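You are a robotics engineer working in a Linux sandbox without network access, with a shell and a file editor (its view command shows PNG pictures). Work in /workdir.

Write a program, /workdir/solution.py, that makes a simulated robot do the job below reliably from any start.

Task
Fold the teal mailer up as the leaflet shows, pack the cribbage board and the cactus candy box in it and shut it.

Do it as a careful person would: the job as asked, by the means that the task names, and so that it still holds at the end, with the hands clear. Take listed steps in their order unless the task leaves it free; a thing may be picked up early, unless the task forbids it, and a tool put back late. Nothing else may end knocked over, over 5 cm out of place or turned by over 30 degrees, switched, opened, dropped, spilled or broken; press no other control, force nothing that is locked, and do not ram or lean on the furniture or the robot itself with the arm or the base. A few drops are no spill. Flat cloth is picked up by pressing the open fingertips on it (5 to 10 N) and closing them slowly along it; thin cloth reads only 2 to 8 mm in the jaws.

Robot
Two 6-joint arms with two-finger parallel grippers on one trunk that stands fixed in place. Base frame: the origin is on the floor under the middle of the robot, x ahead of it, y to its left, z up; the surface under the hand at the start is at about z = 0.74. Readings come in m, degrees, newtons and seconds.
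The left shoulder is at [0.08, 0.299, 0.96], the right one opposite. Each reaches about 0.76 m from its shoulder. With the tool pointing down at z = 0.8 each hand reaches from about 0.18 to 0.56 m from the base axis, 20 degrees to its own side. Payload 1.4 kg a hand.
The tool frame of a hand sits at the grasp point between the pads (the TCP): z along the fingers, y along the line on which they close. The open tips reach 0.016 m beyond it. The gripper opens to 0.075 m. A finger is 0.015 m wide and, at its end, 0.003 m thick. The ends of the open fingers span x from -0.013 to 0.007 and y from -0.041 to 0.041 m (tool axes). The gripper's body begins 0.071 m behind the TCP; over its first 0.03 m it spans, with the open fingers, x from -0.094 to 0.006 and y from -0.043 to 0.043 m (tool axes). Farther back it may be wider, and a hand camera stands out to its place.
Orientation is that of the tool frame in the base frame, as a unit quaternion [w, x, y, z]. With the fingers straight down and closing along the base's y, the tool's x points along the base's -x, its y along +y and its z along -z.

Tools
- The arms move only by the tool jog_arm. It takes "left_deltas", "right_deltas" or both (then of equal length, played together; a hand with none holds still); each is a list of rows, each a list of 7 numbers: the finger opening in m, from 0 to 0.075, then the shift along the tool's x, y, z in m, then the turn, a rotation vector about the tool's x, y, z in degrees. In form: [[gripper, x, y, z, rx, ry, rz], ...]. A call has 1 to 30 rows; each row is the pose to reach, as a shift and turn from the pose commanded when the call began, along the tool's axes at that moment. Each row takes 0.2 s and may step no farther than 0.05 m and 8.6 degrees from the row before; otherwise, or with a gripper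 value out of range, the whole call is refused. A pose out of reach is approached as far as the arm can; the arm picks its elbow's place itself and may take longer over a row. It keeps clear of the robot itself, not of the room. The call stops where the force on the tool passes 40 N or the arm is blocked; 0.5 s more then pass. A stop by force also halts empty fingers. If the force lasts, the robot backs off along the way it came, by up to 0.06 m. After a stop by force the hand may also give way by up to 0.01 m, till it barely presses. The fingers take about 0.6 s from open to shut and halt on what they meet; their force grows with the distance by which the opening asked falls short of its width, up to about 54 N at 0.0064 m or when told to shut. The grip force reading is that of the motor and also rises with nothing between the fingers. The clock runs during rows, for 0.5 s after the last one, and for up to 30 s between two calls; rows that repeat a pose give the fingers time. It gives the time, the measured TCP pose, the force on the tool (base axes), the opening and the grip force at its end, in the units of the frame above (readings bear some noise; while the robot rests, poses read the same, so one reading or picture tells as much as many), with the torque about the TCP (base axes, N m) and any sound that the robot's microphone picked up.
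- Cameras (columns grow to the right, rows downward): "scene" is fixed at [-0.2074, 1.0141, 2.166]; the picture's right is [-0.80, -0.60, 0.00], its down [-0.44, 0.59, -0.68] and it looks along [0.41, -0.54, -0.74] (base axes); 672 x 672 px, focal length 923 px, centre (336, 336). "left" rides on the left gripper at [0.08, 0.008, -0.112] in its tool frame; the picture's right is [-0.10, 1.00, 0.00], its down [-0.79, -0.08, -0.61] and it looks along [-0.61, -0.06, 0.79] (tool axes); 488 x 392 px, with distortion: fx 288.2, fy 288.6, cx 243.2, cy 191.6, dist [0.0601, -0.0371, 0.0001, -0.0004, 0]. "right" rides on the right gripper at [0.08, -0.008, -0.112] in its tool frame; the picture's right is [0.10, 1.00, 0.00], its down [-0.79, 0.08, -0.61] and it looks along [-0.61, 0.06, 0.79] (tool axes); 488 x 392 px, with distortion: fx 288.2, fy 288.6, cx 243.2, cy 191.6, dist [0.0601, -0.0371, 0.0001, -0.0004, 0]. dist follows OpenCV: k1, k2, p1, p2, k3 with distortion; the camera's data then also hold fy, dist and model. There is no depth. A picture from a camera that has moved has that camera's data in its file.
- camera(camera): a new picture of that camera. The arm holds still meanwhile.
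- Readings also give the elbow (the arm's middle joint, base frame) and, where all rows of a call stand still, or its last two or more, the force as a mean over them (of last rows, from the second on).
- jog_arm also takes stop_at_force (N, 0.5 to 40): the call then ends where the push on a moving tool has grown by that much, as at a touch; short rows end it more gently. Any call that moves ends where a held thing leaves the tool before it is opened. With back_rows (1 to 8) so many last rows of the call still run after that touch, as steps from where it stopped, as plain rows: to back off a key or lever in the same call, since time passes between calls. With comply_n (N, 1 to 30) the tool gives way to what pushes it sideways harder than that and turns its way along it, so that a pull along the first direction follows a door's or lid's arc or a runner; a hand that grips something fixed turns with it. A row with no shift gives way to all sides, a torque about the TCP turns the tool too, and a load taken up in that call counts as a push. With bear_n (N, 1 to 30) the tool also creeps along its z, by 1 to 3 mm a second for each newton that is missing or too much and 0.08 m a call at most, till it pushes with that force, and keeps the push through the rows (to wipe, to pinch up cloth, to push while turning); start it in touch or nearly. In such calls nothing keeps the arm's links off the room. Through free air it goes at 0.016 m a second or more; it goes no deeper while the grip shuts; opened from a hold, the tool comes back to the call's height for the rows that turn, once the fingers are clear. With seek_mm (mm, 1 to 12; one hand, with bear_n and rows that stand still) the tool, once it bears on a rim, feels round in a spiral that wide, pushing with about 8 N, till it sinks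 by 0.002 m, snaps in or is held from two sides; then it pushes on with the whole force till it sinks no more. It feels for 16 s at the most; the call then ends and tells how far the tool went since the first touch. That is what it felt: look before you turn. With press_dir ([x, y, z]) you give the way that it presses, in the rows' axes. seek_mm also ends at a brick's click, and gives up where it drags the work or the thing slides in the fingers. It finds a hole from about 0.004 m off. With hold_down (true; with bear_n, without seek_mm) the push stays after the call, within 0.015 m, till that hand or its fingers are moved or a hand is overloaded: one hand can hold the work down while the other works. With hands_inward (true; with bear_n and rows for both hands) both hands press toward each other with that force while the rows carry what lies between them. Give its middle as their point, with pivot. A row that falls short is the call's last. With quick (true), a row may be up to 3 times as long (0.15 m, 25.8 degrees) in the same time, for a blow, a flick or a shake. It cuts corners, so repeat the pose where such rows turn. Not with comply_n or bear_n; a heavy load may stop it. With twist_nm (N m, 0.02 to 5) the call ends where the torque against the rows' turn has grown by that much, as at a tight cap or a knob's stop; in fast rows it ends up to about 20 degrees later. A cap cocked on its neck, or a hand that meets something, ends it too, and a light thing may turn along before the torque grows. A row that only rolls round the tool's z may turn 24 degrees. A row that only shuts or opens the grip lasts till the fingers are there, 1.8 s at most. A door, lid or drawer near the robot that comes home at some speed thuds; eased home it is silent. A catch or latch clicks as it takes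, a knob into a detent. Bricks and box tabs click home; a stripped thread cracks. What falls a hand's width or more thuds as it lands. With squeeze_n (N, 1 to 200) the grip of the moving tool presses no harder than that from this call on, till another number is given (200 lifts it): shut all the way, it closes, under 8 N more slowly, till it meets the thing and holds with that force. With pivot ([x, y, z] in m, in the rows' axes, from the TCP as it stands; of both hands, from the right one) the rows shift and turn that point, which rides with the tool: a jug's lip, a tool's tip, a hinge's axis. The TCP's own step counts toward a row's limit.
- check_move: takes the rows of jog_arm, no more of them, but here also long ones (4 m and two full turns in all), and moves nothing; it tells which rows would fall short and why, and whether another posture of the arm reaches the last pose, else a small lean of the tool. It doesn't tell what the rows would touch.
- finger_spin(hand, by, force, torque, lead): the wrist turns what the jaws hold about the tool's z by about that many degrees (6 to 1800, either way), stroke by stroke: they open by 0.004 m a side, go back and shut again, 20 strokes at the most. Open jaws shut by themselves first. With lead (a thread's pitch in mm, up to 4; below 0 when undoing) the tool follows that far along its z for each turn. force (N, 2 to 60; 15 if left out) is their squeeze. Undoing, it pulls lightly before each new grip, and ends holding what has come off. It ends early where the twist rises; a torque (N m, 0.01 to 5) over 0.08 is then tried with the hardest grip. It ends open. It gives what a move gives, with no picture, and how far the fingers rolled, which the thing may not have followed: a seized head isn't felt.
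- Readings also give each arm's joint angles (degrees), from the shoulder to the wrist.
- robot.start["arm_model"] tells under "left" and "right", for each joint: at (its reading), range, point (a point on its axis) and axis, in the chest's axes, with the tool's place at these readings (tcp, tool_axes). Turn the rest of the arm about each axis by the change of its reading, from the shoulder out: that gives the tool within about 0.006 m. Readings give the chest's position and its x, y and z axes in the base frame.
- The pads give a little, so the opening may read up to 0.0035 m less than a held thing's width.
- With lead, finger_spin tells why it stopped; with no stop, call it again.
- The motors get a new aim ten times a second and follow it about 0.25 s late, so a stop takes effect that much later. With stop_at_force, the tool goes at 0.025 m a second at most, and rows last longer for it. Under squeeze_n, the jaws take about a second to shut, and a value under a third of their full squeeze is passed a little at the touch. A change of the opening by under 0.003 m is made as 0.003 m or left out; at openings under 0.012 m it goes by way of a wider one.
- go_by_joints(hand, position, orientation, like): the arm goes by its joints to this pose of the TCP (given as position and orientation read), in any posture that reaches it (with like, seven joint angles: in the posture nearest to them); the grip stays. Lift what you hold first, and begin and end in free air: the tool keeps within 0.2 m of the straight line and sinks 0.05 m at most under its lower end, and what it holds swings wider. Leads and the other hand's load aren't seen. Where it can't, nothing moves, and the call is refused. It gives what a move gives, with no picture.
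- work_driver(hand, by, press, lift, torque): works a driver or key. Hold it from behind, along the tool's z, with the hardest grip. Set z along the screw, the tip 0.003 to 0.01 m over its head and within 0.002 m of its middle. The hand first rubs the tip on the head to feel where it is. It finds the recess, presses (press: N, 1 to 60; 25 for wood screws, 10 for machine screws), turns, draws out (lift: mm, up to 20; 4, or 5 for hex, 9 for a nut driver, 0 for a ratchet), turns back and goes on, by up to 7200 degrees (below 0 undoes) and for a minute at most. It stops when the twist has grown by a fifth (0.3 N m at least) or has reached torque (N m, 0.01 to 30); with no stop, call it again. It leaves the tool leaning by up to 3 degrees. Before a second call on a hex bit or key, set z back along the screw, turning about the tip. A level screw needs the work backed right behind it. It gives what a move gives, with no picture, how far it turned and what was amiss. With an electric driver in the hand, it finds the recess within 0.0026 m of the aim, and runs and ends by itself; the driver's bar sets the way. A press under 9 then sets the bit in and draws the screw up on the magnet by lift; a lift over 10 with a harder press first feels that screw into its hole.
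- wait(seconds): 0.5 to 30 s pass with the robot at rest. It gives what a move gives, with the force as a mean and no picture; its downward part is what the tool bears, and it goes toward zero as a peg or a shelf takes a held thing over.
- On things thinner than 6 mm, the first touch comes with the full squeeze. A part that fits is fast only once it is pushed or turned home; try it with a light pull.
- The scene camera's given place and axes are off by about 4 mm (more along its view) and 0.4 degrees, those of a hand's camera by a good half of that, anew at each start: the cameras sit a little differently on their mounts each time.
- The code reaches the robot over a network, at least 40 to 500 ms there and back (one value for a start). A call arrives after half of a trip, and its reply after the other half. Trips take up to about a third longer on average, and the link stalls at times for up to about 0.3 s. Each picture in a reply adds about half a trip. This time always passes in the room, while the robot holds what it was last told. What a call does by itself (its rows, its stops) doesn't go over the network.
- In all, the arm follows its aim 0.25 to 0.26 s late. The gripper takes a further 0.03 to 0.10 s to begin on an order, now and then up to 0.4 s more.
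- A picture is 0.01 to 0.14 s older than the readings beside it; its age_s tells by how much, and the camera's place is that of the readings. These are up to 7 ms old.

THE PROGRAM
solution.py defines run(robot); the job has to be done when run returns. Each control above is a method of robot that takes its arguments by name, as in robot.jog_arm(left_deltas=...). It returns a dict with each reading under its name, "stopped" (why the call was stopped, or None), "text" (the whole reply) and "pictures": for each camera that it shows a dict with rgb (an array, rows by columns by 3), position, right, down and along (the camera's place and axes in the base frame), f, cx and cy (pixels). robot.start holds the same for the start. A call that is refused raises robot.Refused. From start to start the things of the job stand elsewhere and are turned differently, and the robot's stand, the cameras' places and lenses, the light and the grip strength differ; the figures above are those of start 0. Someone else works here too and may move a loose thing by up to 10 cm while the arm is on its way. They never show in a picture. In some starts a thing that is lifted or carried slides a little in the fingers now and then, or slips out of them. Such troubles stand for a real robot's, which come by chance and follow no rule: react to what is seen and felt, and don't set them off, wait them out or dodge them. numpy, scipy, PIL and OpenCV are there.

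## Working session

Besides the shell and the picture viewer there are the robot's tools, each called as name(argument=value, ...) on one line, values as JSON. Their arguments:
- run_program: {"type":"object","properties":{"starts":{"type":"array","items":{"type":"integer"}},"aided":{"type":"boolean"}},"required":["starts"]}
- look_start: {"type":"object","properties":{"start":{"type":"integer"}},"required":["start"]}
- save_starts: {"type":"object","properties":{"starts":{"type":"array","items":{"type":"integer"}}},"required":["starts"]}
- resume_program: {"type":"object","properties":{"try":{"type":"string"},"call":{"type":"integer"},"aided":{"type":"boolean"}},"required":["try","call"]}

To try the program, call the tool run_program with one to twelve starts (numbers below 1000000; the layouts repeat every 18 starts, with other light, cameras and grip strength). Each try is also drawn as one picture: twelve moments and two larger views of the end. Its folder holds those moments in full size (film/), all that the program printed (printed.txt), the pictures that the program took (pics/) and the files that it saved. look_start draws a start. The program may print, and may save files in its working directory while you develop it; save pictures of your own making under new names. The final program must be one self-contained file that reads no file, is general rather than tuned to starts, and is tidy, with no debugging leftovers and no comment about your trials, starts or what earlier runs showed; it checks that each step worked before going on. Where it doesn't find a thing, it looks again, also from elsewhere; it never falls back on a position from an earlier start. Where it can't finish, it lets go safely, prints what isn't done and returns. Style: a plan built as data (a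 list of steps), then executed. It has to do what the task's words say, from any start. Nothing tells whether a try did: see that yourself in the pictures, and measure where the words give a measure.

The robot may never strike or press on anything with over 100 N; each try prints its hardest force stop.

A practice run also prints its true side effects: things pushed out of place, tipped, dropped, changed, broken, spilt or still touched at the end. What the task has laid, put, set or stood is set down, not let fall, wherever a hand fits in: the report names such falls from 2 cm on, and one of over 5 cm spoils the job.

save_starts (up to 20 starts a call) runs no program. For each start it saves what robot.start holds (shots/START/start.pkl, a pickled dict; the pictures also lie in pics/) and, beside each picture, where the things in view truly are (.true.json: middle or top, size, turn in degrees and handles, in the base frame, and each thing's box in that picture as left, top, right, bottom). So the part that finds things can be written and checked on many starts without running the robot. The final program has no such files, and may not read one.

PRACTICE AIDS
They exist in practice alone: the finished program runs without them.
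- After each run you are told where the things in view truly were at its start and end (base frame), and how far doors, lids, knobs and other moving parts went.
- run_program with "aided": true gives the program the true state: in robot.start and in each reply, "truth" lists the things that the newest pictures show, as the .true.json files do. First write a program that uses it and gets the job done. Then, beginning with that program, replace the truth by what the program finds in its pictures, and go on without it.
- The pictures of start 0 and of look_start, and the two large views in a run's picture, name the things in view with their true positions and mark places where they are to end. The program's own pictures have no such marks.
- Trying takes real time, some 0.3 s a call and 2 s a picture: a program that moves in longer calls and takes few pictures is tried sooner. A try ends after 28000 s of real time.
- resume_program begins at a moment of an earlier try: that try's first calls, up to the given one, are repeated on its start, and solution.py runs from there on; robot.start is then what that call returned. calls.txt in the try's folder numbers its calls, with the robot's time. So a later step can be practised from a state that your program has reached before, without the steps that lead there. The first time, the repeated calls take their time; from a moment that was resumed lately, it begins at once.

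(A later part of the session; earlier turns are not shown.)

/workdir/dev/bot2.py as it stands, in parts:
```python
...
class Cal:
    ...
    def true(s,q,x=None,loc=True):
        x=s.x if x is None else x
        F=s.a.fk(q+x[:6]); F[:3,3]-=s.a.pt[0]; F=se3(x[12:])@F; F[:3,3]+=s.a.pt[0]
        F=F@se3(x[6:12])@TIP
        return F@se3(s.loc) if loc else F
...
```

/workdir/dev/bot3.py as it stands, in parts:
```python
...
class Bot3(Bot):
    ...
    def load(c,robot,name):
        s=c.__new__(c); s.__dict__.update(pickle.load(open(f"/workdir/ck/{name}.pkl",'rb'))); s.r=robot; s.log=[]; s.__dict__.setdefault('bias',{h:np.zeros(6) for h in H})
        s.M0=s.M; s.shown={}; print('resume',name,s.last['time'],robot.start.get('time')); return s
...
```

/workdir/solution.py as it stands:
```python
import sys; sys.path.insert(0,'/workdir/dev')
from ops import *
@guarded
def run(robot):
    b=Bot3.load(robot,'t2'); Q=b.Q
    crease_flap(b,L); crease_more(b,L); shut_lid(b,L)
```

```bash
cd /workdir; cat dev/bot2.py; ls runs | tail -5; ls runs/090*; tail -30 runs/090*/printed.txt
```

```text
from lib import *
from card import *
import warnings; warnings.simplefilter('ignore')
TIP=T(None,[0,0,.016])
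KJ=np.array([80,80,80,5,5,5.]); DB=np.radians([.2,.6,.6,.5,.5,.4])
def se3(v): return T(rv(v[3:]),v[:3])
def dlog(A,B):
    D=inv(A)@B; return np.r_[D[:3,3],logR(D[:3,:3])]
class Cal:
    def __init__(s,arm):
        s.a=arm; s.x=np.zeros(18); d=np.radians
        s.sig=np.r_[d([1.5,2,2,3,3,3]),[.003]*3,d([.4,.4,1]),[.015]*3,d([.3,.7,.3])]; s.obs=[]; s.loc=np.zeros(6)
    def true(s,q,x=None,loc=True):
        x=s.x if x is None else x
        F=s.a.fk(q+x[:6]); F[:3,3]-=s.a.pt[0]; F=se3(x[12:])@F; F[:3,3]+=s.a.pt[0]
        F=F@se3(x[6:12])@TIP
        return F@se3(s.loc) if loc else F
    def add(s,q,G,Hs):
        C=np.linalg.inv(Hs)+np.diag([.001**2]*3+[np.radians(.2)**2]*3); s.obs.append((q,G,np.linalg.cholesky(np.linalg.inv(C)).T))
        res=lambda x:np.concatenate([W@dlog(s.true(q,x,False),G) for q,G,W in s.obs[-25:]]+[x/s.sig])
        for it in range(2):
            e=res(s.x); J=np.array([(res(s.x+v)-e)/1e-6 for v in np.eye(18)*1e-6]).T
            s.x=s.x-np.linalg.lstsq(J,e,rcond=None)[0]
        r=dlog(s.true(q,None,False),G); P=np.diag([.001**2]*3+[np.radians(.2)**2]*3)
        s.loc=P@np.linalg.solve(C,r)
    def ik(s,G,q):
        for i in range(4):
            q,e=s.a.ik(s.a.fk(q)@inv(s.true(q))@G,q)
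        return q,e
class Bot2(Bot):
    def __init__(s,robot):
        super().__init__(robot); s.cal={h:Cal(s.arm[h]) for h in H}
        s.qd={h:s.qr(h) for h in H}; s.des={h:s.tip(h) for h in H}; s.dirn={h:np.zeros(6) for h in H}; s.F={h:np.zeros(3) for h in H}
        s.M=truthM(robot.start['truth']); s.dz={h:0. for h in H}; s.ang={}
    def qr(s,h): return s.arm[h].ik(s.pose(h),s.q(h))[0]
    def tip(s,h): return s.cal[h].true(s.qr(h))
    def P(s,p,z,x): return s.M@T(tool(z,x),np.array(p,float)/1000)
    def look(s,h):
        d=s.cam(h); mount=inv(s.pose(h)@TIP)@campose(d); G0=s.tip(h)
        X,i=fit_flat(d,G0@mount,s.M); G=s.M@X@inv(mount)
        Hs=np.diag(1/np.array([.0005]*3+[.003]*3)**2)*min(1,i['n']/120)**2
        print('   look',h,i['n'],round(i['rms'],2),((G-G0)[:3,3]*1000).round(1))
        if i['n']>40: s.cal[h].add(s.qr(h),G,Hs)
        s.des[h]=s.tip(h); s.qd[h]=s.qr(h)
    def go(s,left=None,right=None,gl=None,gr=None,Fl=None,Fr=None,v=.03,w=6,hold=1,ff=1.,**kw):
        way={h:([p] if isinstance(p,np.ndarray) else list(p)) for h,p in (('left',left),('right',right)) if p is not None}
        Fn={}
        for h,F in(('left',Fl),('right',Fr)):
            if F is not None: way.setdefault(h,[s.des[h]]); Fn[h]=s.M[:3,:3]@np.array(F,float)
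        if not way: return s.move(gl=gl,gr=gr,hold=hold)
        n=max(len(p) for p in way.values())
        for h in way: way[h]=[s.des[h]]+way[h]+[way[h][-1]]*(n-len(way[h]))
        rows={h:[] for h in way}
        for i in range(n):
            k=max(1,int(np.ceil(max(max(d[0]/v,d[1]/w) for d in (dist(way[h][i],way[h][i+1]) for h in way))-1e-6)))
            for h in way: rows[h]+=[interp(way[h][i],way[h][i+1],(j+1)/k) for j in range(k)]
        out={}
        for h in way:
            q=s.qd[h]; o=[]; F1=Fn.get(h,s.F[h])
            for j,G in enumerate(rows[h]):
                qn,e=s.cal[h].ik(G,q); dq=qn-q; q=qn
                if e>1e-3: print('   IK fails',h,e,np.degrees(q).round())
                s.dirn[h]=np.clip(s.dirn[h]+dq/np.radians(.15),-1,1)
                Mq,J,_=s.arm[h].fk(q,True); r=Mq[:3,2]*.016; Jt=J[:3]+np.cross(J[3:].T,r).T
                F=s.F[h]+(F1-s.F[h])*min(1,(j+1)/min(3,len(rows[h])))
                o.append(s.arm[h].fk(q+ff*DB*s.dirn[h]+Jt.T@F/KJ))
            s.qd[h]=q; s.des[h]=rows[h][-1]; s.F[h]=F1; out[h]=o
        return s.move(**out,gl=gl,gr=gr,v=.048,w=8.4,hold=hold,**kw)
    def show(s,tag,hs=H):
        Mi=inv(s.M); o=tag
        for h in hs:
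            p=(Mi@s.tip(h))[:3,3]*1000; d=(Mi@s.des[h])[:3,3]*1000
            o+=f" | {h[0]} {p.round(1)} e{(p-d).round(1)} F{(Mi[:3,:3]@s.last[h+'_wrist_force']).round(1)}"
        T_={short(t['name']):t for t in s.last.get('truth',[])}; s.ang.update({n:t['now'] for n,t in T_.items() if 'now' in t})
        m=T_.get('tm')
        if m: o+=f" | M {(Mi@[*m['centre'],1])[:2].__mul__(1000).round()} {(m['yaw']-np.degrees(np.arctan2(s.M[1,0],s.M[0,0]))+180)%360-180:.0f} t{m['tilt']}"
        o+=' '+' '.join(f"{n}={t['now']:.0f}" for n,t in sorted(T_.items()) if abs(t.get('now',0))>.7)
        print(o.replace('[ ','[').replace('  ',' ').replace('  ',' '))
086_start11
087_start11
088_start11
089_start11
090_start11
calls.txt
film
film.png
fit044.png
fit045.png
pics
printed.txt
solution.py
resume t2 656.4 656.5
  look44 l 96/176 chi5 [-0.1 -2.1 1.0] 
grasp |l[-28.4 52.3 198.2] e[1.6 -0.9 1.2] F[-0 -1 -0] g2.2/52 |M[-1 5 1] 0 t0 bw=89 fw=90 lfe=89 liw=93 llw=91 low=90 lwt=86 rbe=89 rlw=90 rwt=86 tf=6
rolled |l[-28.4 16.9 189.1] e[1.6 -3.5 -1.1] F[0 -0 4] g2.2/52 |M[-1 5 1] 0 t0 l=11 riw=93 tf=23
rolled |l[-29.1 5.8 168.6] e[0.9 0.4 -1.3] F[1 -0 4] g2.2/52 |M[0 6 1] 0 t0 l=9 tf=68
back |l[-28.4 33.4 190.5] e[1.6 1.3 -0.2] F[-1 -2 0] g2.2/52 |M[1 5 1] 0 t0 l=0 tf=36
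ckpt t3 t 680.6
open |l[-25.6 29.4 195.9] e[-0.3 -3.8 1.4] F[-0 -1 -1] g26.0/0 |M[1 5 1] 0 t0 
flap18/52 |l[-23.4 0.7 173.9] e[1.9 11.6 0.3] F[1 1 4] g26.3/0 |M[1 5 1] 0 t0 bw=91 l=13 tf=55
flap22/80 |l[-23.9 -5.6 163.3] e[1.4 14.2 10.8] F[0 1 7] g26.6/2 |M[1 5 1] 0 t0 l=16 tf=70
flap18/108 |l[-25.1 18.0 165.0] e[0.2 26.0 23.2] F[-1 -2 9] g27.2/6 |M[1 5 3] 0 t2 l=7 tf=85
free |l[-25.3 13.5 209.0] e[0.1 -0.9 -0.8] F[-1 -1 -1] g26.0/0 |M[1 6 1] 0 t0 l=3 tf=50
  look45 l 70/114 chi23 [-1.8 -3.5 -0.0] 
ckpt u t 705.4
lid18/85 |l[-8.4 -8.3 154.7] e[1.8 5.6 0.8] F[-1 -0 4] g71.7/0 |M[1 6 1] 0 t0 l=17 row=90 tf=88
lid25/112 |l[-9.1 -7.1 129.5] e[1.1 8.4 -1.8] F[-0 -3 2] g46.2/0 |M[1 6 1] 0 t0 l=12 tf=122
lid26/130 |l[-6.9 2.3 124.0] e[3.3 10.0 0.2] F[-0 0 5] g28.6/2 |M[2 4 1] 0 t0 l=16 rfe=90 tf=142
lid53/130 |l[-6.2 -15.2 97.3] e[4.0 12.8 6.8] F[-1 2 3] g28.8/4 l=38 tf=144
lid67/130 |l[-6.5 -22.1 78.8] e[3.7 9.9 8.4] F[-0 -0 4] g28.8/3 l=54
ckpt v t 717.0
rear finger at 61.65110757584446
open |l[-7.5 -27.5 90.4] e[2.8 9.1 2.5] F[-1 0 3] g61.9/1 l=59 tf=107
down |l[-7.7 -34.6 69.2] e[2.5 6.6 0.5] F[0 0 5] g61.9/0 l=86 tf=93
pressed |l[-9.0 -35.2 64.0] e[1.2 6.0 -4.6] F[-1 -0 11] g61.9/0 l=92 tf=88
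off |l[-9.0 -41.4 148.5] e[1.3 -0.2 -0.1] F[0 0 -2] g61.9/0 
end 
```

View /workdir/start0/pics/000_scene.png

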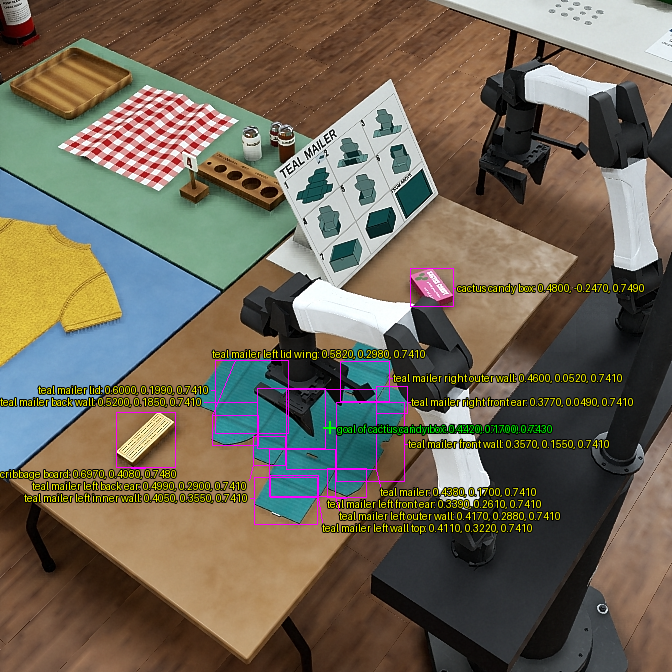

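```bash
cd /workdir && sed -n 331,340p dev/ops.py; for r in 035 041 046 047 048 072 078 081 082 085; do echo "== $r"; tail -n +3 runs/${r}_*/solution.py | cut -c1-400; done; cat dev/lib.py | head -70
```

```text
    p=here(b,h,(0,-s*29/2,0)); sl=(inv(frames(dict(bw=90,l=67))['l'])@np.r_[p/1000,1])[1]*1000; print('rear finger at',sl-114.6)
    P=lambda l,roll,gap:b.M@T(Rx(roll)@Ry(s*10)@ori(180 if s<0 else 0),at(dict(bw=90,l=l),'l',s*10,sl)/1000)@T(None,A((0,s*gap/2,-1.5))/1000); b.at[h]=A((0,-s*.03,0)); b.heard=''
    b.go(**{h:[P(67,30,34),P(68,15,45),P(69,3,62)],'g'+k:[.034,.045,.062],'F'+k:push(-5,2.7)},v=.004,w=3,hold=2); b.show('open',[h]); b.cam(h)
    b.go(**{h:[P(80,0,62),P(89,0,62)],'F'+k:push(0,4)},v=.006); b.show('down',[h]); b.go(**{'F'+k:push(0,12)},hold=3); b.show('pressed',[h]); wait(b,3)
    b.go(**{h:T(None,(0,0,.08))@b.des[h],'F'+k:(0,0,0)},v=.01); b.show('off',[h]); wait(b,3); b.show('end',[]); print(b.heard); b.cam(h)
== 035
@guarded
def run(robot):
    b=Bot3.load(robot,'a'); Q=b.Q
    b.go(left=Q((-60,-60,60),(180,0,0)),right=home(R),gl=.075)
    stroke(b,-25,28,61)
    for k in range(3):
        if b.ang['fw']<7: raise Abort
        if b.ang['fw']<44: stroke2(b,-25,40)
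    b.cam('scene'); shut(b,-25,21)
    b.cam('scene'); b.ckpt('c'); b.save()
== 041
@guarded
def run(robot):
    b=Bot3.load(robot,'c'); Q=b.Q
    shut2(b,-25)
    b.go(left=Q((-190,150,90),(290,-30,-10)),gl=0)
    b.go(right=Q((35,-54,90),(0,0,-3)),gr=.03); b.look(R); b.ckpt('e')
    a=b.ang['fw']-90; c=A((35,-51.5,1.5)); G=lambda d:QR(b,c,inplane(a,0,0),(0,0,d))
    b.go(right=G(70)); b.go(right=G(24)); b.go(gr=0,hold=3); b.show('grasp',[R])
    piv=A((88,0,0))/1000; roll=lambda r:b.M@T(Ry(r),piv-Ry(r)@piv)@inv(b.M)
    g=b.des[R]; b.go(right=roll(11)@g,w=3); b.show('tilt',[R]); b.cam('scene')
    o=(290,-57,-18); cc=corner(o,(0,0,-1))
    b.go(left=Q((-110,228,40),o,cc)); b.cam(L); b.go(left=Q((-100,228,4),o,cc)); b.go(left=Q((-52,228,4),o,cc),v=.015); b.show('under',[L],cc); b.cam('scene'); b.cam(L)
    b.go(right=roll(1)@g,w=3); b.show('down',[R]); b.go(gr=.03,hold=2); b.go(right=T(None,(0,0,.06))@g); b.show('rel',[R]); b.cam('scene')
    oR=(273,22,-13); b.go(right=Q((74,-30,75),oR),gr=0); press(b,R,(74,-30,3),oR,15,look=False); b.show('press'); b.cam('scene');b.cam(R); b.ckpt('f')
== 046
@guarded
def run(robot):
    b=Bot3.load(robot,'e'); Q=b.Q
    park(b,L,(.51,.288),22+180,(.33,.45),180); b.ckpt('e2')
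    backwall(b); b.ckpt('g')
== 047
@guarded
def run(robot):
    b=Bot3.load(robot,'g'); Q=b.Q; b.cheat_box()
    b.go(right=Q((60,-110,130),(0,0,0))); b.go(right=T(ori(130),(.30,-.2,.88)))
    overbend_back(b,L,boxpose(.38,.02,-90)); b.cam('scene'); b.ckpt('h')
== 048
@guarded
def run(robot):
    b=Bot3.load(robot,'c'); Q=b.Q
    park(b,L,(.51,.288),22+180,(.33,.45),180)
    overbend_front(b,-25,boxpose(.375,.06,-68))
    backwall(b); b.go(right=T(ori(130),(.30,-.2,.88)))
    overbend_back(b,L,boxpose(.38,.02,-90)); b.cam('scene'); b.ckpt('h')
== 072
@guarded
def run(robot):
    b=Bot3.load(robot,'k2'); Q=b.Q
    D=T(None,(.02,0,0)); b.go(left=D@b.des[L],right=D@b.des[R],v=.01); b.w.x[48]+=.02
    print('locked',side_lock(b,R)); b.ckpt('o')
    hold_front(b,R,46,38,b.M); unear(b,L); carry(b,R,boxpose(.38,.05,-92))
    ear(b,L,1); carry(b,R,boxpose(.38,.05,-100)); ear(b,L,-1); carry(b,R,boxpose(.38,.03,-95)); b.cam('scene'); b.ckpt('p')
    flap_under(b,L); flap_up(b,L); side_roll(b,L); print('locked',side_lock(b,L)); b.cam('scene'); b.ckpt('q')
== 078
@guarded
def run(robot):
    b=Bot3.load(robot,'q'); Q=b.Q
    for h in H: b.bias[h]*=0; b.qd[h]=b.qr(h); b.des[h]=b.tip(h); b.cmd[h]=b.pose(h); b.F[h]*=0
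    b.go(left=T(None,(-.01,.04,.05))@b.des[L]); b.show('L')
    unhold(b,R); b.go(right=T(None,(0,-.06,.02))@b.des[R]); resync(b); b.show('sync'); b.look(R); b.where(); b.travel(right=T(ori(240),(.28,-.25,.86)))
    pack(b,L,(.336,.454),179,180,42,4,3); b.travel(left=home(L))
    pack(b,R,(.23,-.163),271,0,55,8,20,lx=7); b.ckpt('r')
    b.travel(right=b.M@wallgrip(R,46,38,0,65)); hold_front(b,R,46,38,boxpose(.348,.037,-111)); wing(b,L); b.ckpt('s')
== 081
@guarded
def run(robot):
    b=Bot3.load(robot,'r'); Q=b.Q
    b.travel(right=b.M@wallgrip(R,40,35,0,65,40)); hold_front(b,R,40,35,boxpose(.325,.079,-114),z=40); wing(b,L); b.ckpt('s')
== 082
@guarded
def run(robot):
    b=Bot3.load(robot,'s'); Q=b.Q
    b.go(left=T(None,(-.02,.08,0))@b.des[L]); carry(b,R,boxpose(.34,0,-90)); unhold(b,R); b.go(right=T(None,(-.02,-.1,0))@b.des[R]); b.look(R); b.where()
    b.travel(left=b.M@wallgrip(L,40,35,0,65,40)); hold_front(b,L,40,35,boxpose(.335,-.085,-64),z=40); wing(b,R)
    b.go(right=T(None,(-.02,-.08,0))@b.des[R]); carry(b,L,boxpose(.335,.03,-95)); unhold(b,L); b.go(left=T(None,(-.02,.07,0))@b.des[L]); b.look(L); b.where(); b.ckpt('t')
    close_lid(b,L); b.ckpt('u'); press_lid(b,L)
== 085
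@guarded
def run(robot):
    b=Bot3.load(robot,'t'); Q=b.Q
    hold_front(b,L,40,35,boxpose(.372,.05,-92),z=40); unhold(b,L); b.look(L); b.where(); b.ckpt('t2')
    close2(b,L); b.ckpt('v'); press_lid(b,L)
import numpy as np, json, pickle
from kin import *
np.set_printoptions(precision=4,suppress=True,linewidth=200)
H=('left','right')
def reading(r,h): return T(q2R(r[h+'_orientation']),r[h+'_position'])
def interp(A,B,t):
    return T(rv(logR(B[:3,:3]@A[:3,:3].T)*t)@A[:3,:3],A[:3,3]*(1-t)+B[:3,3]*t)
def dist(A,B): return np.linalg.norm(A[:3,3]-B[:3,3]),np.degrees(np.linalg.norm(logR(B[:3,:3]@A[:3,:3].T)))
class Bot:
    def __init__(s,robot):
        s.r=robot; s.last=robot.start
        s.cmd={h:reading(s.last,h) for h in H}; s.grip={h:0.075 for h in H}
        s.arm={h:Arm(pickle.load(open('/workdir/shots/0/start.pkl','rb')),h) for h in H}
        s.truth={}; s.log=[]
    def rec(s,kind,**k):
        s.log.append(dict(kind=kind,cmd={h:s.cmd[h].copy() for h in H},r={a:b for a,b in s.last.items() if a not in('pictures','text','arm_model')},**k))
    def save(s): pickle.dump(s.log,open('log.pkl','wb'))
    def pose(s,h): return reading(s.last,h)
    def q(s,h): return np.radians(np.array(s.last[h+'_joint angles'])[IDX])
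    def move(s,left=None,right=None,gl=None,gr=None,v=0.03,w=6,hold=0,**kw):
        way={h:([p] if isinstance(p,np.ndarray) else list(p)) for h,p in (('left',left),('right',right)) if p is not None}
        gs={}
        for h,g in (('left',gl),('right',gr)):
            if g is not None:
                gs[h]=list(np.atleast_1d(g)); s.grip[h]=gs[h][-1]; way.setdefault(h,[s.cmd[h]])
        n=max(len(p) for p in way.values())
        for h in way: way[h]=[s.cmd[h]]+way[h]+[way[h][-1]]*(n-len(way[h]))
        rows={h:[] for h in way}; gap={h:[] for h in way}
        for i in range(n):
            k=max(1,int(np.ceil(max(max(d[0]/v,d[1]/w) for d in (dist(way[h][i],way[h][i+1]) for h in way))-1e-6)))
            for h in way: rows[h]+=[interp(way[h][i],way[h][i+1],(j+1)/k) for j in range(k)]; gap[h]+=[gs[h][min(i,len(gs[h])-1)] if h in gs else s.grip[h]]*k
        for h in way: rows[h]+=[rows[h][-1]]*hold; gap[h]+=gap[h][-1:]*hold
        N=len(rows[h])
        nxt=0
        while nxt<N:
            a=nxt; nxt+=30; args={}
            for h in way:
                Ci=inv(s.cmd[h]); out=[]
                for P,g in zip(rows[h][a:a+30],gap[h][a:a+30]):
                    D=Ci@P; out.append([float(g),*map(float,D[:3,3]),*map(float,np.degrees(logR(D[:3,:3])))])
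                args[h+'_deltas']=out
            r=s.r.jog_arm(**args,**kw); s.last=r
            for h in way: s.cmd[h]=rows[h][a:a+30][-1]
            extra={k:x for k,x in r.items() if not k.startswith(('left_','right_','chest')) and k not in('text','time','truth','pictures','stopped') and 'joints allow' not in k and 'stops so far' not in k}
            if 'heard' in r: s.heard=getattr(s,'heard','')+r['heard']
            if extra and not (r['stopped'] and 'held thing' in r['text'] and len(extra)==1): print('   !',str(extra)[:230])
            if r['stopped'] and 'held thing' in r['text']:
                import re
                for h in H:
                    if h not in way: way[h]=None; rows[h]=[s.cmd[h]]*N; gap[h]=[s.grip[h]]*N
                    s.cmd[h]=s.pose(h)
                nxt=min(N-1,a+int(re.search(r'stopped in row (\d+)',r['text']).group(1))); s.rec('move')
                k=int(max(max(d[0]/.04,d[1]/7) for d in (dist(s.cmd[h],rows[h][nxt]) for h in way)))
                for h in way: rows[h][nxt:nxt]=[interp(s.cmd[h],rows[h][nxt],(j+1)/(k+1)) for j in range(k)]; gap[h][nxt:nxt]=[gap[h][nxt]]*k
                N+=k; continue
            if r['stopped'] or any('out of reach' in k for k in r):
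                for h in H: s.cmd[h]=s.pose(h)
                s.rec('stop'); break
            s.rec('move')
        return r
    def goj(s,h,G):
        q,e=s.arm[h].ik(G)
        like=np.degrees(np.insert(q,2,0)).tolist()
        s.last=s.r.go_by_joints(hand=h,position=G[:3,3].tolist(),orientation=R2q(G[:3,:3]),like=like); s.cmd[h]=G
        return s.last
    def cam(s,c):
        r=s.r.camera(camera=c)
        for t in r.get('truth',[]): s.truth[t['name'].replace('teal mailer ','')]=t
        s.rec('cam',cam=c,pic=r['pictures'][c]); return r['pictures'][c]
    def show(s,tag,hs=H):
```

```bash
cd /workdir && cat src/t_survey.py; cat dev/mont.py dev/crop.py; grep -n "def truthM" -A12 dev/card.py; grep -n "def short" -A5 dev/card.py; python3 -c "
import json;d=json.load(open('shots/11/pics/000_scene.true.json')) if 0 else None
import glob;print(glob.glob('shots/11/*')+glob.glob('shots/11/pics/*'))"
```

```text
import sys,json,pickle,time
exec(''.join(open(f'/workdir/src/p{k}.py').read() for k in(1,2,3)))
np.set_printoptions(precision=0,suppress=True,linewidth=200)
class R: pass
for k in map(int,sys.argv[1:]):
    r=R(); r.start=pickle.load(open(f'/workdir/shots/{k}/start.pkl','rb')); t0=time.time()
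    T={}
    for kk in (k%18,k%18+18):
      for c in('scene','left','right'):
        for t in json.load(open(f'/workdir/shots/{kk}/pics/000_{c}.true.json'))['things']: T[t['name']]=t
    tp=lambda n:np.r_[1000*np.array(T[n]['centre'][:2]),T[n]['yaw']]
    j=Job(r); views=[j.view(h,r.start) for h in(None,j.left,j.right)]
    ok=j.find_mailer(views,True); d=place_of(j.box)-tp('teal mailer'); d[2]=wrap(d[2])
    o=f"{k} {ok} {d} {np.array(j.fit(views,j.estimate)[1:])} m{[len(h.mount_errors) for h in j.hands.values()]}"
    m=j.room; m.measure(views,[j.estimate.camera(v) for v in views])
    for v in views: v.table=m.table_in(v,j.estimate.camera(v))
    for it,n in zip(j.items.values(),('cribbage board','cactus candy box')):
        if j.find_item(it,views): d=it.place-tp(n); d[2]=wrap(2*d[2])/2; o+=f' {d}'
        else: o+=' --'
    print(o,m.front,m.left,m.right,m.stand,round(time.time()-t0,1),flush=True)
import sys,glob,os
from PIL import Image,ImageDraw
def mont(files,out,cols=3,scale=1.0):
    ims=[Image.open(f).convert('RGB') for f in files]
    w=int(488*scale);h=int(392*scale)
    if all(i.size[0]==i.size[1] for i in ims): h=w
    W=Image.new('RGB',(w*cols,h*((len(ims)+cols-1)//cols)))
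    for k,(i,f) in enumerate(zip(ims,files)):
        s=min(w/i.size[0],h/i.size[1]); i=i.resize((int(i.size[0]*s),int(i.size[1]*s)),Image.LANCZOS)
        ImageDraw.Draw(i).text((3,3),os.path.basename(f)[:-4],fill=(255,255,0))
        W.paste(i,(w*(k%cols),h*(k//cols)))
    W.save(out)
if __name__=='__main__':
    # mont.py run first last cols scale [pattern]
    d=sorted(glob.glob(f'/workdir/runs/{sys.argv[1]}*'))[-1]
    a,b=int(sys.argv[2]),int(sys.argv[3])
    pat=sys.argv[6] if len(sys.argv)>6 else ''
    fs=[f for f in sorted(glob.glob(d+'/pics/*.png')) if a<=int(os.path.basename(f).split('_')[0])<=b and pat in os.path.basename(f)]
    print(len(fs),[os.path.basename(f)[:-4] for f in fs])
    mont(fs,'/workdir/pics/m.png',int(sys.argv[4]),float(sys.argv[5]))
import sys,glob,os,cv2,numpy as np
# crop.py RUN pattern first last x0 y0 x1 y1 scale cols
d=sorted(glob.glob(f'/workdir/runs/{sys.argv[1]}*'))[-1]; a,b,x0,y0,x1,y1=map(int,sys.argv[3:9]); sc=float(sys.argv[9]); cols=int(sys.argv[10])
fs=[f for f in sorted(glob.glob(d+f'/pics/*{sys.argv[2]}*.png')) if a<=int(os.path.basename(f).split('_')[0])<=b]
ims=[cv2.resize(cv2.imread(f)[y0:y1,x0:x1],None,fx=sc,fy=sc,interpolation=cv2.INTER_CUBIC) for f in fs]
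ims=[(255*(i/255)**.7).astype(np.uint8) for i in ims]
for i,f in zip(ims,fs): cv2.putText(i,os.path.basename(f)[:3],(3,12),0,.4,(0,255,255))
ims+=[ims[0]*0]*(-len(ims)%cols); cv2.imwrite('/workdir/pics/m.png',np.vstack([np.hstack(ims[k:k+cols]) for k in range(0,len(ims),cols)]))
94:def truthM(tr):
95-    """true pose of the flat blank from the parts' centres"""
96-    A=[];B=[]
97-    for t in tr:
98-        if t['name']=='teal mailer': A.append((0,0));B.append(t['centre'][:2]);y=t['yaw']
99-        elif 'now' in t and abs(t['now'])<2: A.append(NOM[short(t['name'])]);B.append(t['centre'][:2])
100-    A=np.array(A)/1000;B=np.array(B); a=(A-A.mean(0))@[1,1j];b=(B-B.mean(0))@[1,1j]
101-    th=np.degrees(np.angle((b*a.conj()).sum())) if len(A)>2 else y
102-    R=Rz(th); return T(R,[*(B.mean(0)-R[:2,:2]@A.mean(0)),0.74])
93:def short(n): return ''.join(w[0] for w in n.replace('teal mailer ','').split())
94-def truthM(tr):
95-    """true pose of the flat blank from the parts' centres"""
96-    A=[];B=[]
97-    for t in tr:
98-        if t['name']=='teal mailer': A.append((0,0));B.append(t['centre'][:2]);y=t['yaw']
['shots/11/start.pkl', 'shots/11/pics', 'shots/11/pics/000_scene.png', 'shots/11/pics/000_left.json', 'shots/11/pics/000_left.png', 'shots/11/pics/000_scene.json', 'shots/11/pics/000_scene.true.json', 'shots/11/pics/000_right.true.json', 'shots/11/pics/000_right.png', 'shots/11/pics/000_left.true.json', 'shots/11/pics/000_right.json']
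```

```bash
cd /workdir && df -h . | tail -1; du -sh runs ck; grep -h "box est" runs/035*/printed.txt | head -3; cat runs/035*/printed.txt | cut -c1-170 | head -48; head -5 runs/090*/calls.txt | cut -c1-200; python3 - <<'E'
import json
d=json.load(open('shots/11/pics/000_scene.true.json'))
for t in d['things']:
    if t['name'] in('teal mailer','cribbage board','teal mailer lid'): print(t)
E
```

```text
/dev/vda        252G  2.6G   79G   4% /
886M	runs
1.7M	ck
  box est [379.1 60.4 739.9] -65.5 true [0.379, 0.06, 0.742] -66.0
  box est [381.0 60.6 739.9] -65.5 true [0.38, 0.061, 0.742] -66.0
  box est [382.1 60.8 739.9] -65.3 true [0.381, 0.061, 0.742] -66.0
resume a 15.6 16.0
sq |l[-25.7 -33.2 2.4] e[-0.2 -0.7 -0.6] F[-0 -5 19] g70.8/10 |M[1 5 1] -0 t0 
r8 |l[-24.9 -35.9 2.0] e[0.5 -1.5 -1.0] F[-2 -6 19] g67.5/5 |M[2 6 1] -0 t0 fw=11
r18 |l[-24.6 -36.6 2.0] e[0.8 -0.9 -1.0] F[-3 -5 19] g65.8/9 |M[2 6 1] -0 t0 fw=22
r28 |l[-24.1 -39.1 1.8] e[1.4 -2.1 -1.2] F[-1 -6 19] g62.4/7 |M[2 6 1] -0 t0 fw=31
up |l[-25.7 -81.5 9.7] e[-1.7 0.1 -1.3] F[1 0 0] g75.0/0 |M[2 8 2] -0 t0 fw=9
  look9 l 86/232 chi1 [-1.1 -2.1 -0.3] 
  box est [379.1 60.4 739.9] -65.5 true [0.379, 0.06, 0.742] -66.0
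sq |l[-25.9 -39.6 1.9] e[-0.9 -1.1 -1.1] F[-1 -4 19] g70.3/10 |M[1 7 1] -0 t0 fw=9
r13 |l[-25.3 -42.6 1.8] e[-0.3 -1.7 -1.2] F[-1 -3 18] g65.8/8 |M[2 8 1] -0 t0 fw=26
r27 |l[-24.8 -44.8 2.0] e[0.2 -2.6 -1.0] F[-1 -3 17] g61.9/5 |M[2 8 1] -0 t0 fw=41
r40 |l[-23.6 -46.6 2.5] e[1.4 -3.1 -0.5] F[-0 -3 18] g58.0/14 |M[2 9 1] -0 t0 fw=52
up |l[-24.3 -83.9 9.1] e[-0.7 -0.8 -1.9] F[2 1 -1] g75.0/0 |M[1 9 2] -0 t0 fw=23
  look10 l 74/221 chi0 [-0.6 -1.8 -0.1] 
  box est [381.0 60.6 739.9] -65.5 true [0.38, 0.061, 0.742] -66.0
sq |l[-24.6 -38.9 1.9] e[0.4 -0.4 -1.1] F[-2 -4 18] g65.5/6 |M[3 10 1] -0 t0 fw=24
r13 |l[-23.9 -39.7 1.8] e[1.1 1.2 -1.2] F[-1 -4 18] g60.2/3 |M[3 10 1] -0 t0 fw=45
r27 |l[-23.6 -40.0 1.5] e[1.4 2.1 -1.5] F[-0 -3 17] g56.6/1 |M[3 10 1] -0 t0 fw=60
r40 |l[-23.1 -41.5 1.5] e[1.9 2.0 -1.5] F[-1 -4 17] g52.9/0 |M[3 10 1] -0 t0 fw=76
up |l[-23.6 -77.2 8.2] e[-0.5 0.7 -2.8] F[1 1 -1] g75.0/0 |M[2 10 2] -0 t0 fw=37
  look11 l 61/219 chi0 [-0.4 -1.0 -0.2] 
  box est [382.1 60.8 739.9] -65.3 true [0.381, 0.061, 0.742] -66.0
sq |l[-24.8 -40.4 1.8] e[0.2 -1.9 -1.2] F[-1 -3 18] g55.7/0 |M[2 7 1] 1 t0 fw=41
r13 |l[-24.3 -40.9 1.6] e[0.7 -0.1 -1.4] F[-1 -3 17] g52.4/0 |M[2 7 1] -0 t0 fw=59
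r27 |l[-24.0 -40.4 1.6] e[1.0 1.8 -1.4] F[-2 -3 16] g49.0/0 |M[3 8 1] -0 t0 fw=75
r40 |l[-23.6 -40.6 1.7] e[1.4 2.9 -1.3] F[-1 -3 16] g45.1/0 |M[3 8 1] -0 t0 fw=90
up |l[-22.6 -76.2 11.5] e[1.1 0.9 0.5] F[1 0 -0] g75.0/0 |M[3 8 2] 1 t0 fw=45
  look12 l 60/219 chi1 [-0.7 3.0 -0.0] 
  box est [379.7 59.1 739.9] -65.2 true [0.379, 0.059, 0.742] -65.0
sq |l[-23.0 -48.9 2.1] e[2.0 -5.4 -0.9] F[-1 -1 15] g48.7/0 |M[3 5 2] -0 t0 fw=45
close |l[-22.5 -49.2 2.0] e[2.5 -2.2 -1.0] F[-2 0 14] g31.4/1 |M[4 5 1] -0 t0 fw=64 low=1
close |l[-21.8 -51.2 1.8] e[3.2 -4.2 -1.2] F[-2 -0 14] g14.6/1 |M[4 1 1] -0 t0 fw=84
close |l[-21.4 -54.7 1.9] e[3.6 -7.7 -1.1] F[-1 -1 15] g2.5/28 |M[5 0 1] -0 t0 fw=100
end |l[-21.0 -59.7 0.9] e[4.0 -8.2 -0.6] F[-0 -3 10] g2.2/53 |M[5 0 1] -0 t0 fw=109
back |l[-21.4 -56.7 0.5] e[3.6 -5.2 -1.0] F[2 -1 5] g2.2/52 |M[4 1 2] 1 t0 fw=90
up |l[-23.4 -55.1 81.6] e[1.6 -3.6 0.1] F[-0 -2 1] g30.2/0 |M[3 18 2] -0 t0 fw=59
  look13 l 171/236 chi7 [0.6 -10.2 0.4] 
  box est [388.5 63.2 739.9] -65.6 true [0.388, 0.063, 0.742] -66.0
ckpt c t 110.1
1 3.5 s jog_arm
2 3.6 s camera
3 4.0 s camera
4 5.8 s jog_arm
5 6.0 s camera
{'name': 'teal mailer', 'centre': [0.408, 0.015, 0.741], 'size': [0.176, 0.103, 0.003], 'yaw': -99.0, 'tilt': 0, 'foot_top_z': [0.74, 0.743], 'box': [290, 230, 366, 299]}
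{'name': 'cribbage board', 'centre': [0.529, 0.264, 0.748], 'size': [0.115, 0.042, 0.017], 'yaw': 51.0, 'tilt': 0, 'foot_top_z': [0.74, 0.757]}
{'name': 'teal mailer lid', 'centre': [0.57, -0.011, 0.741], 'moves': 'turns', 'axis': [-0.16, -0.99, 0.0], 'pivot': [0.521, -0.003, 0.741], 'now': -0.0, 'shut_open': [90.0, 0.0], 'box': [371, 219, 445, 278]}
```

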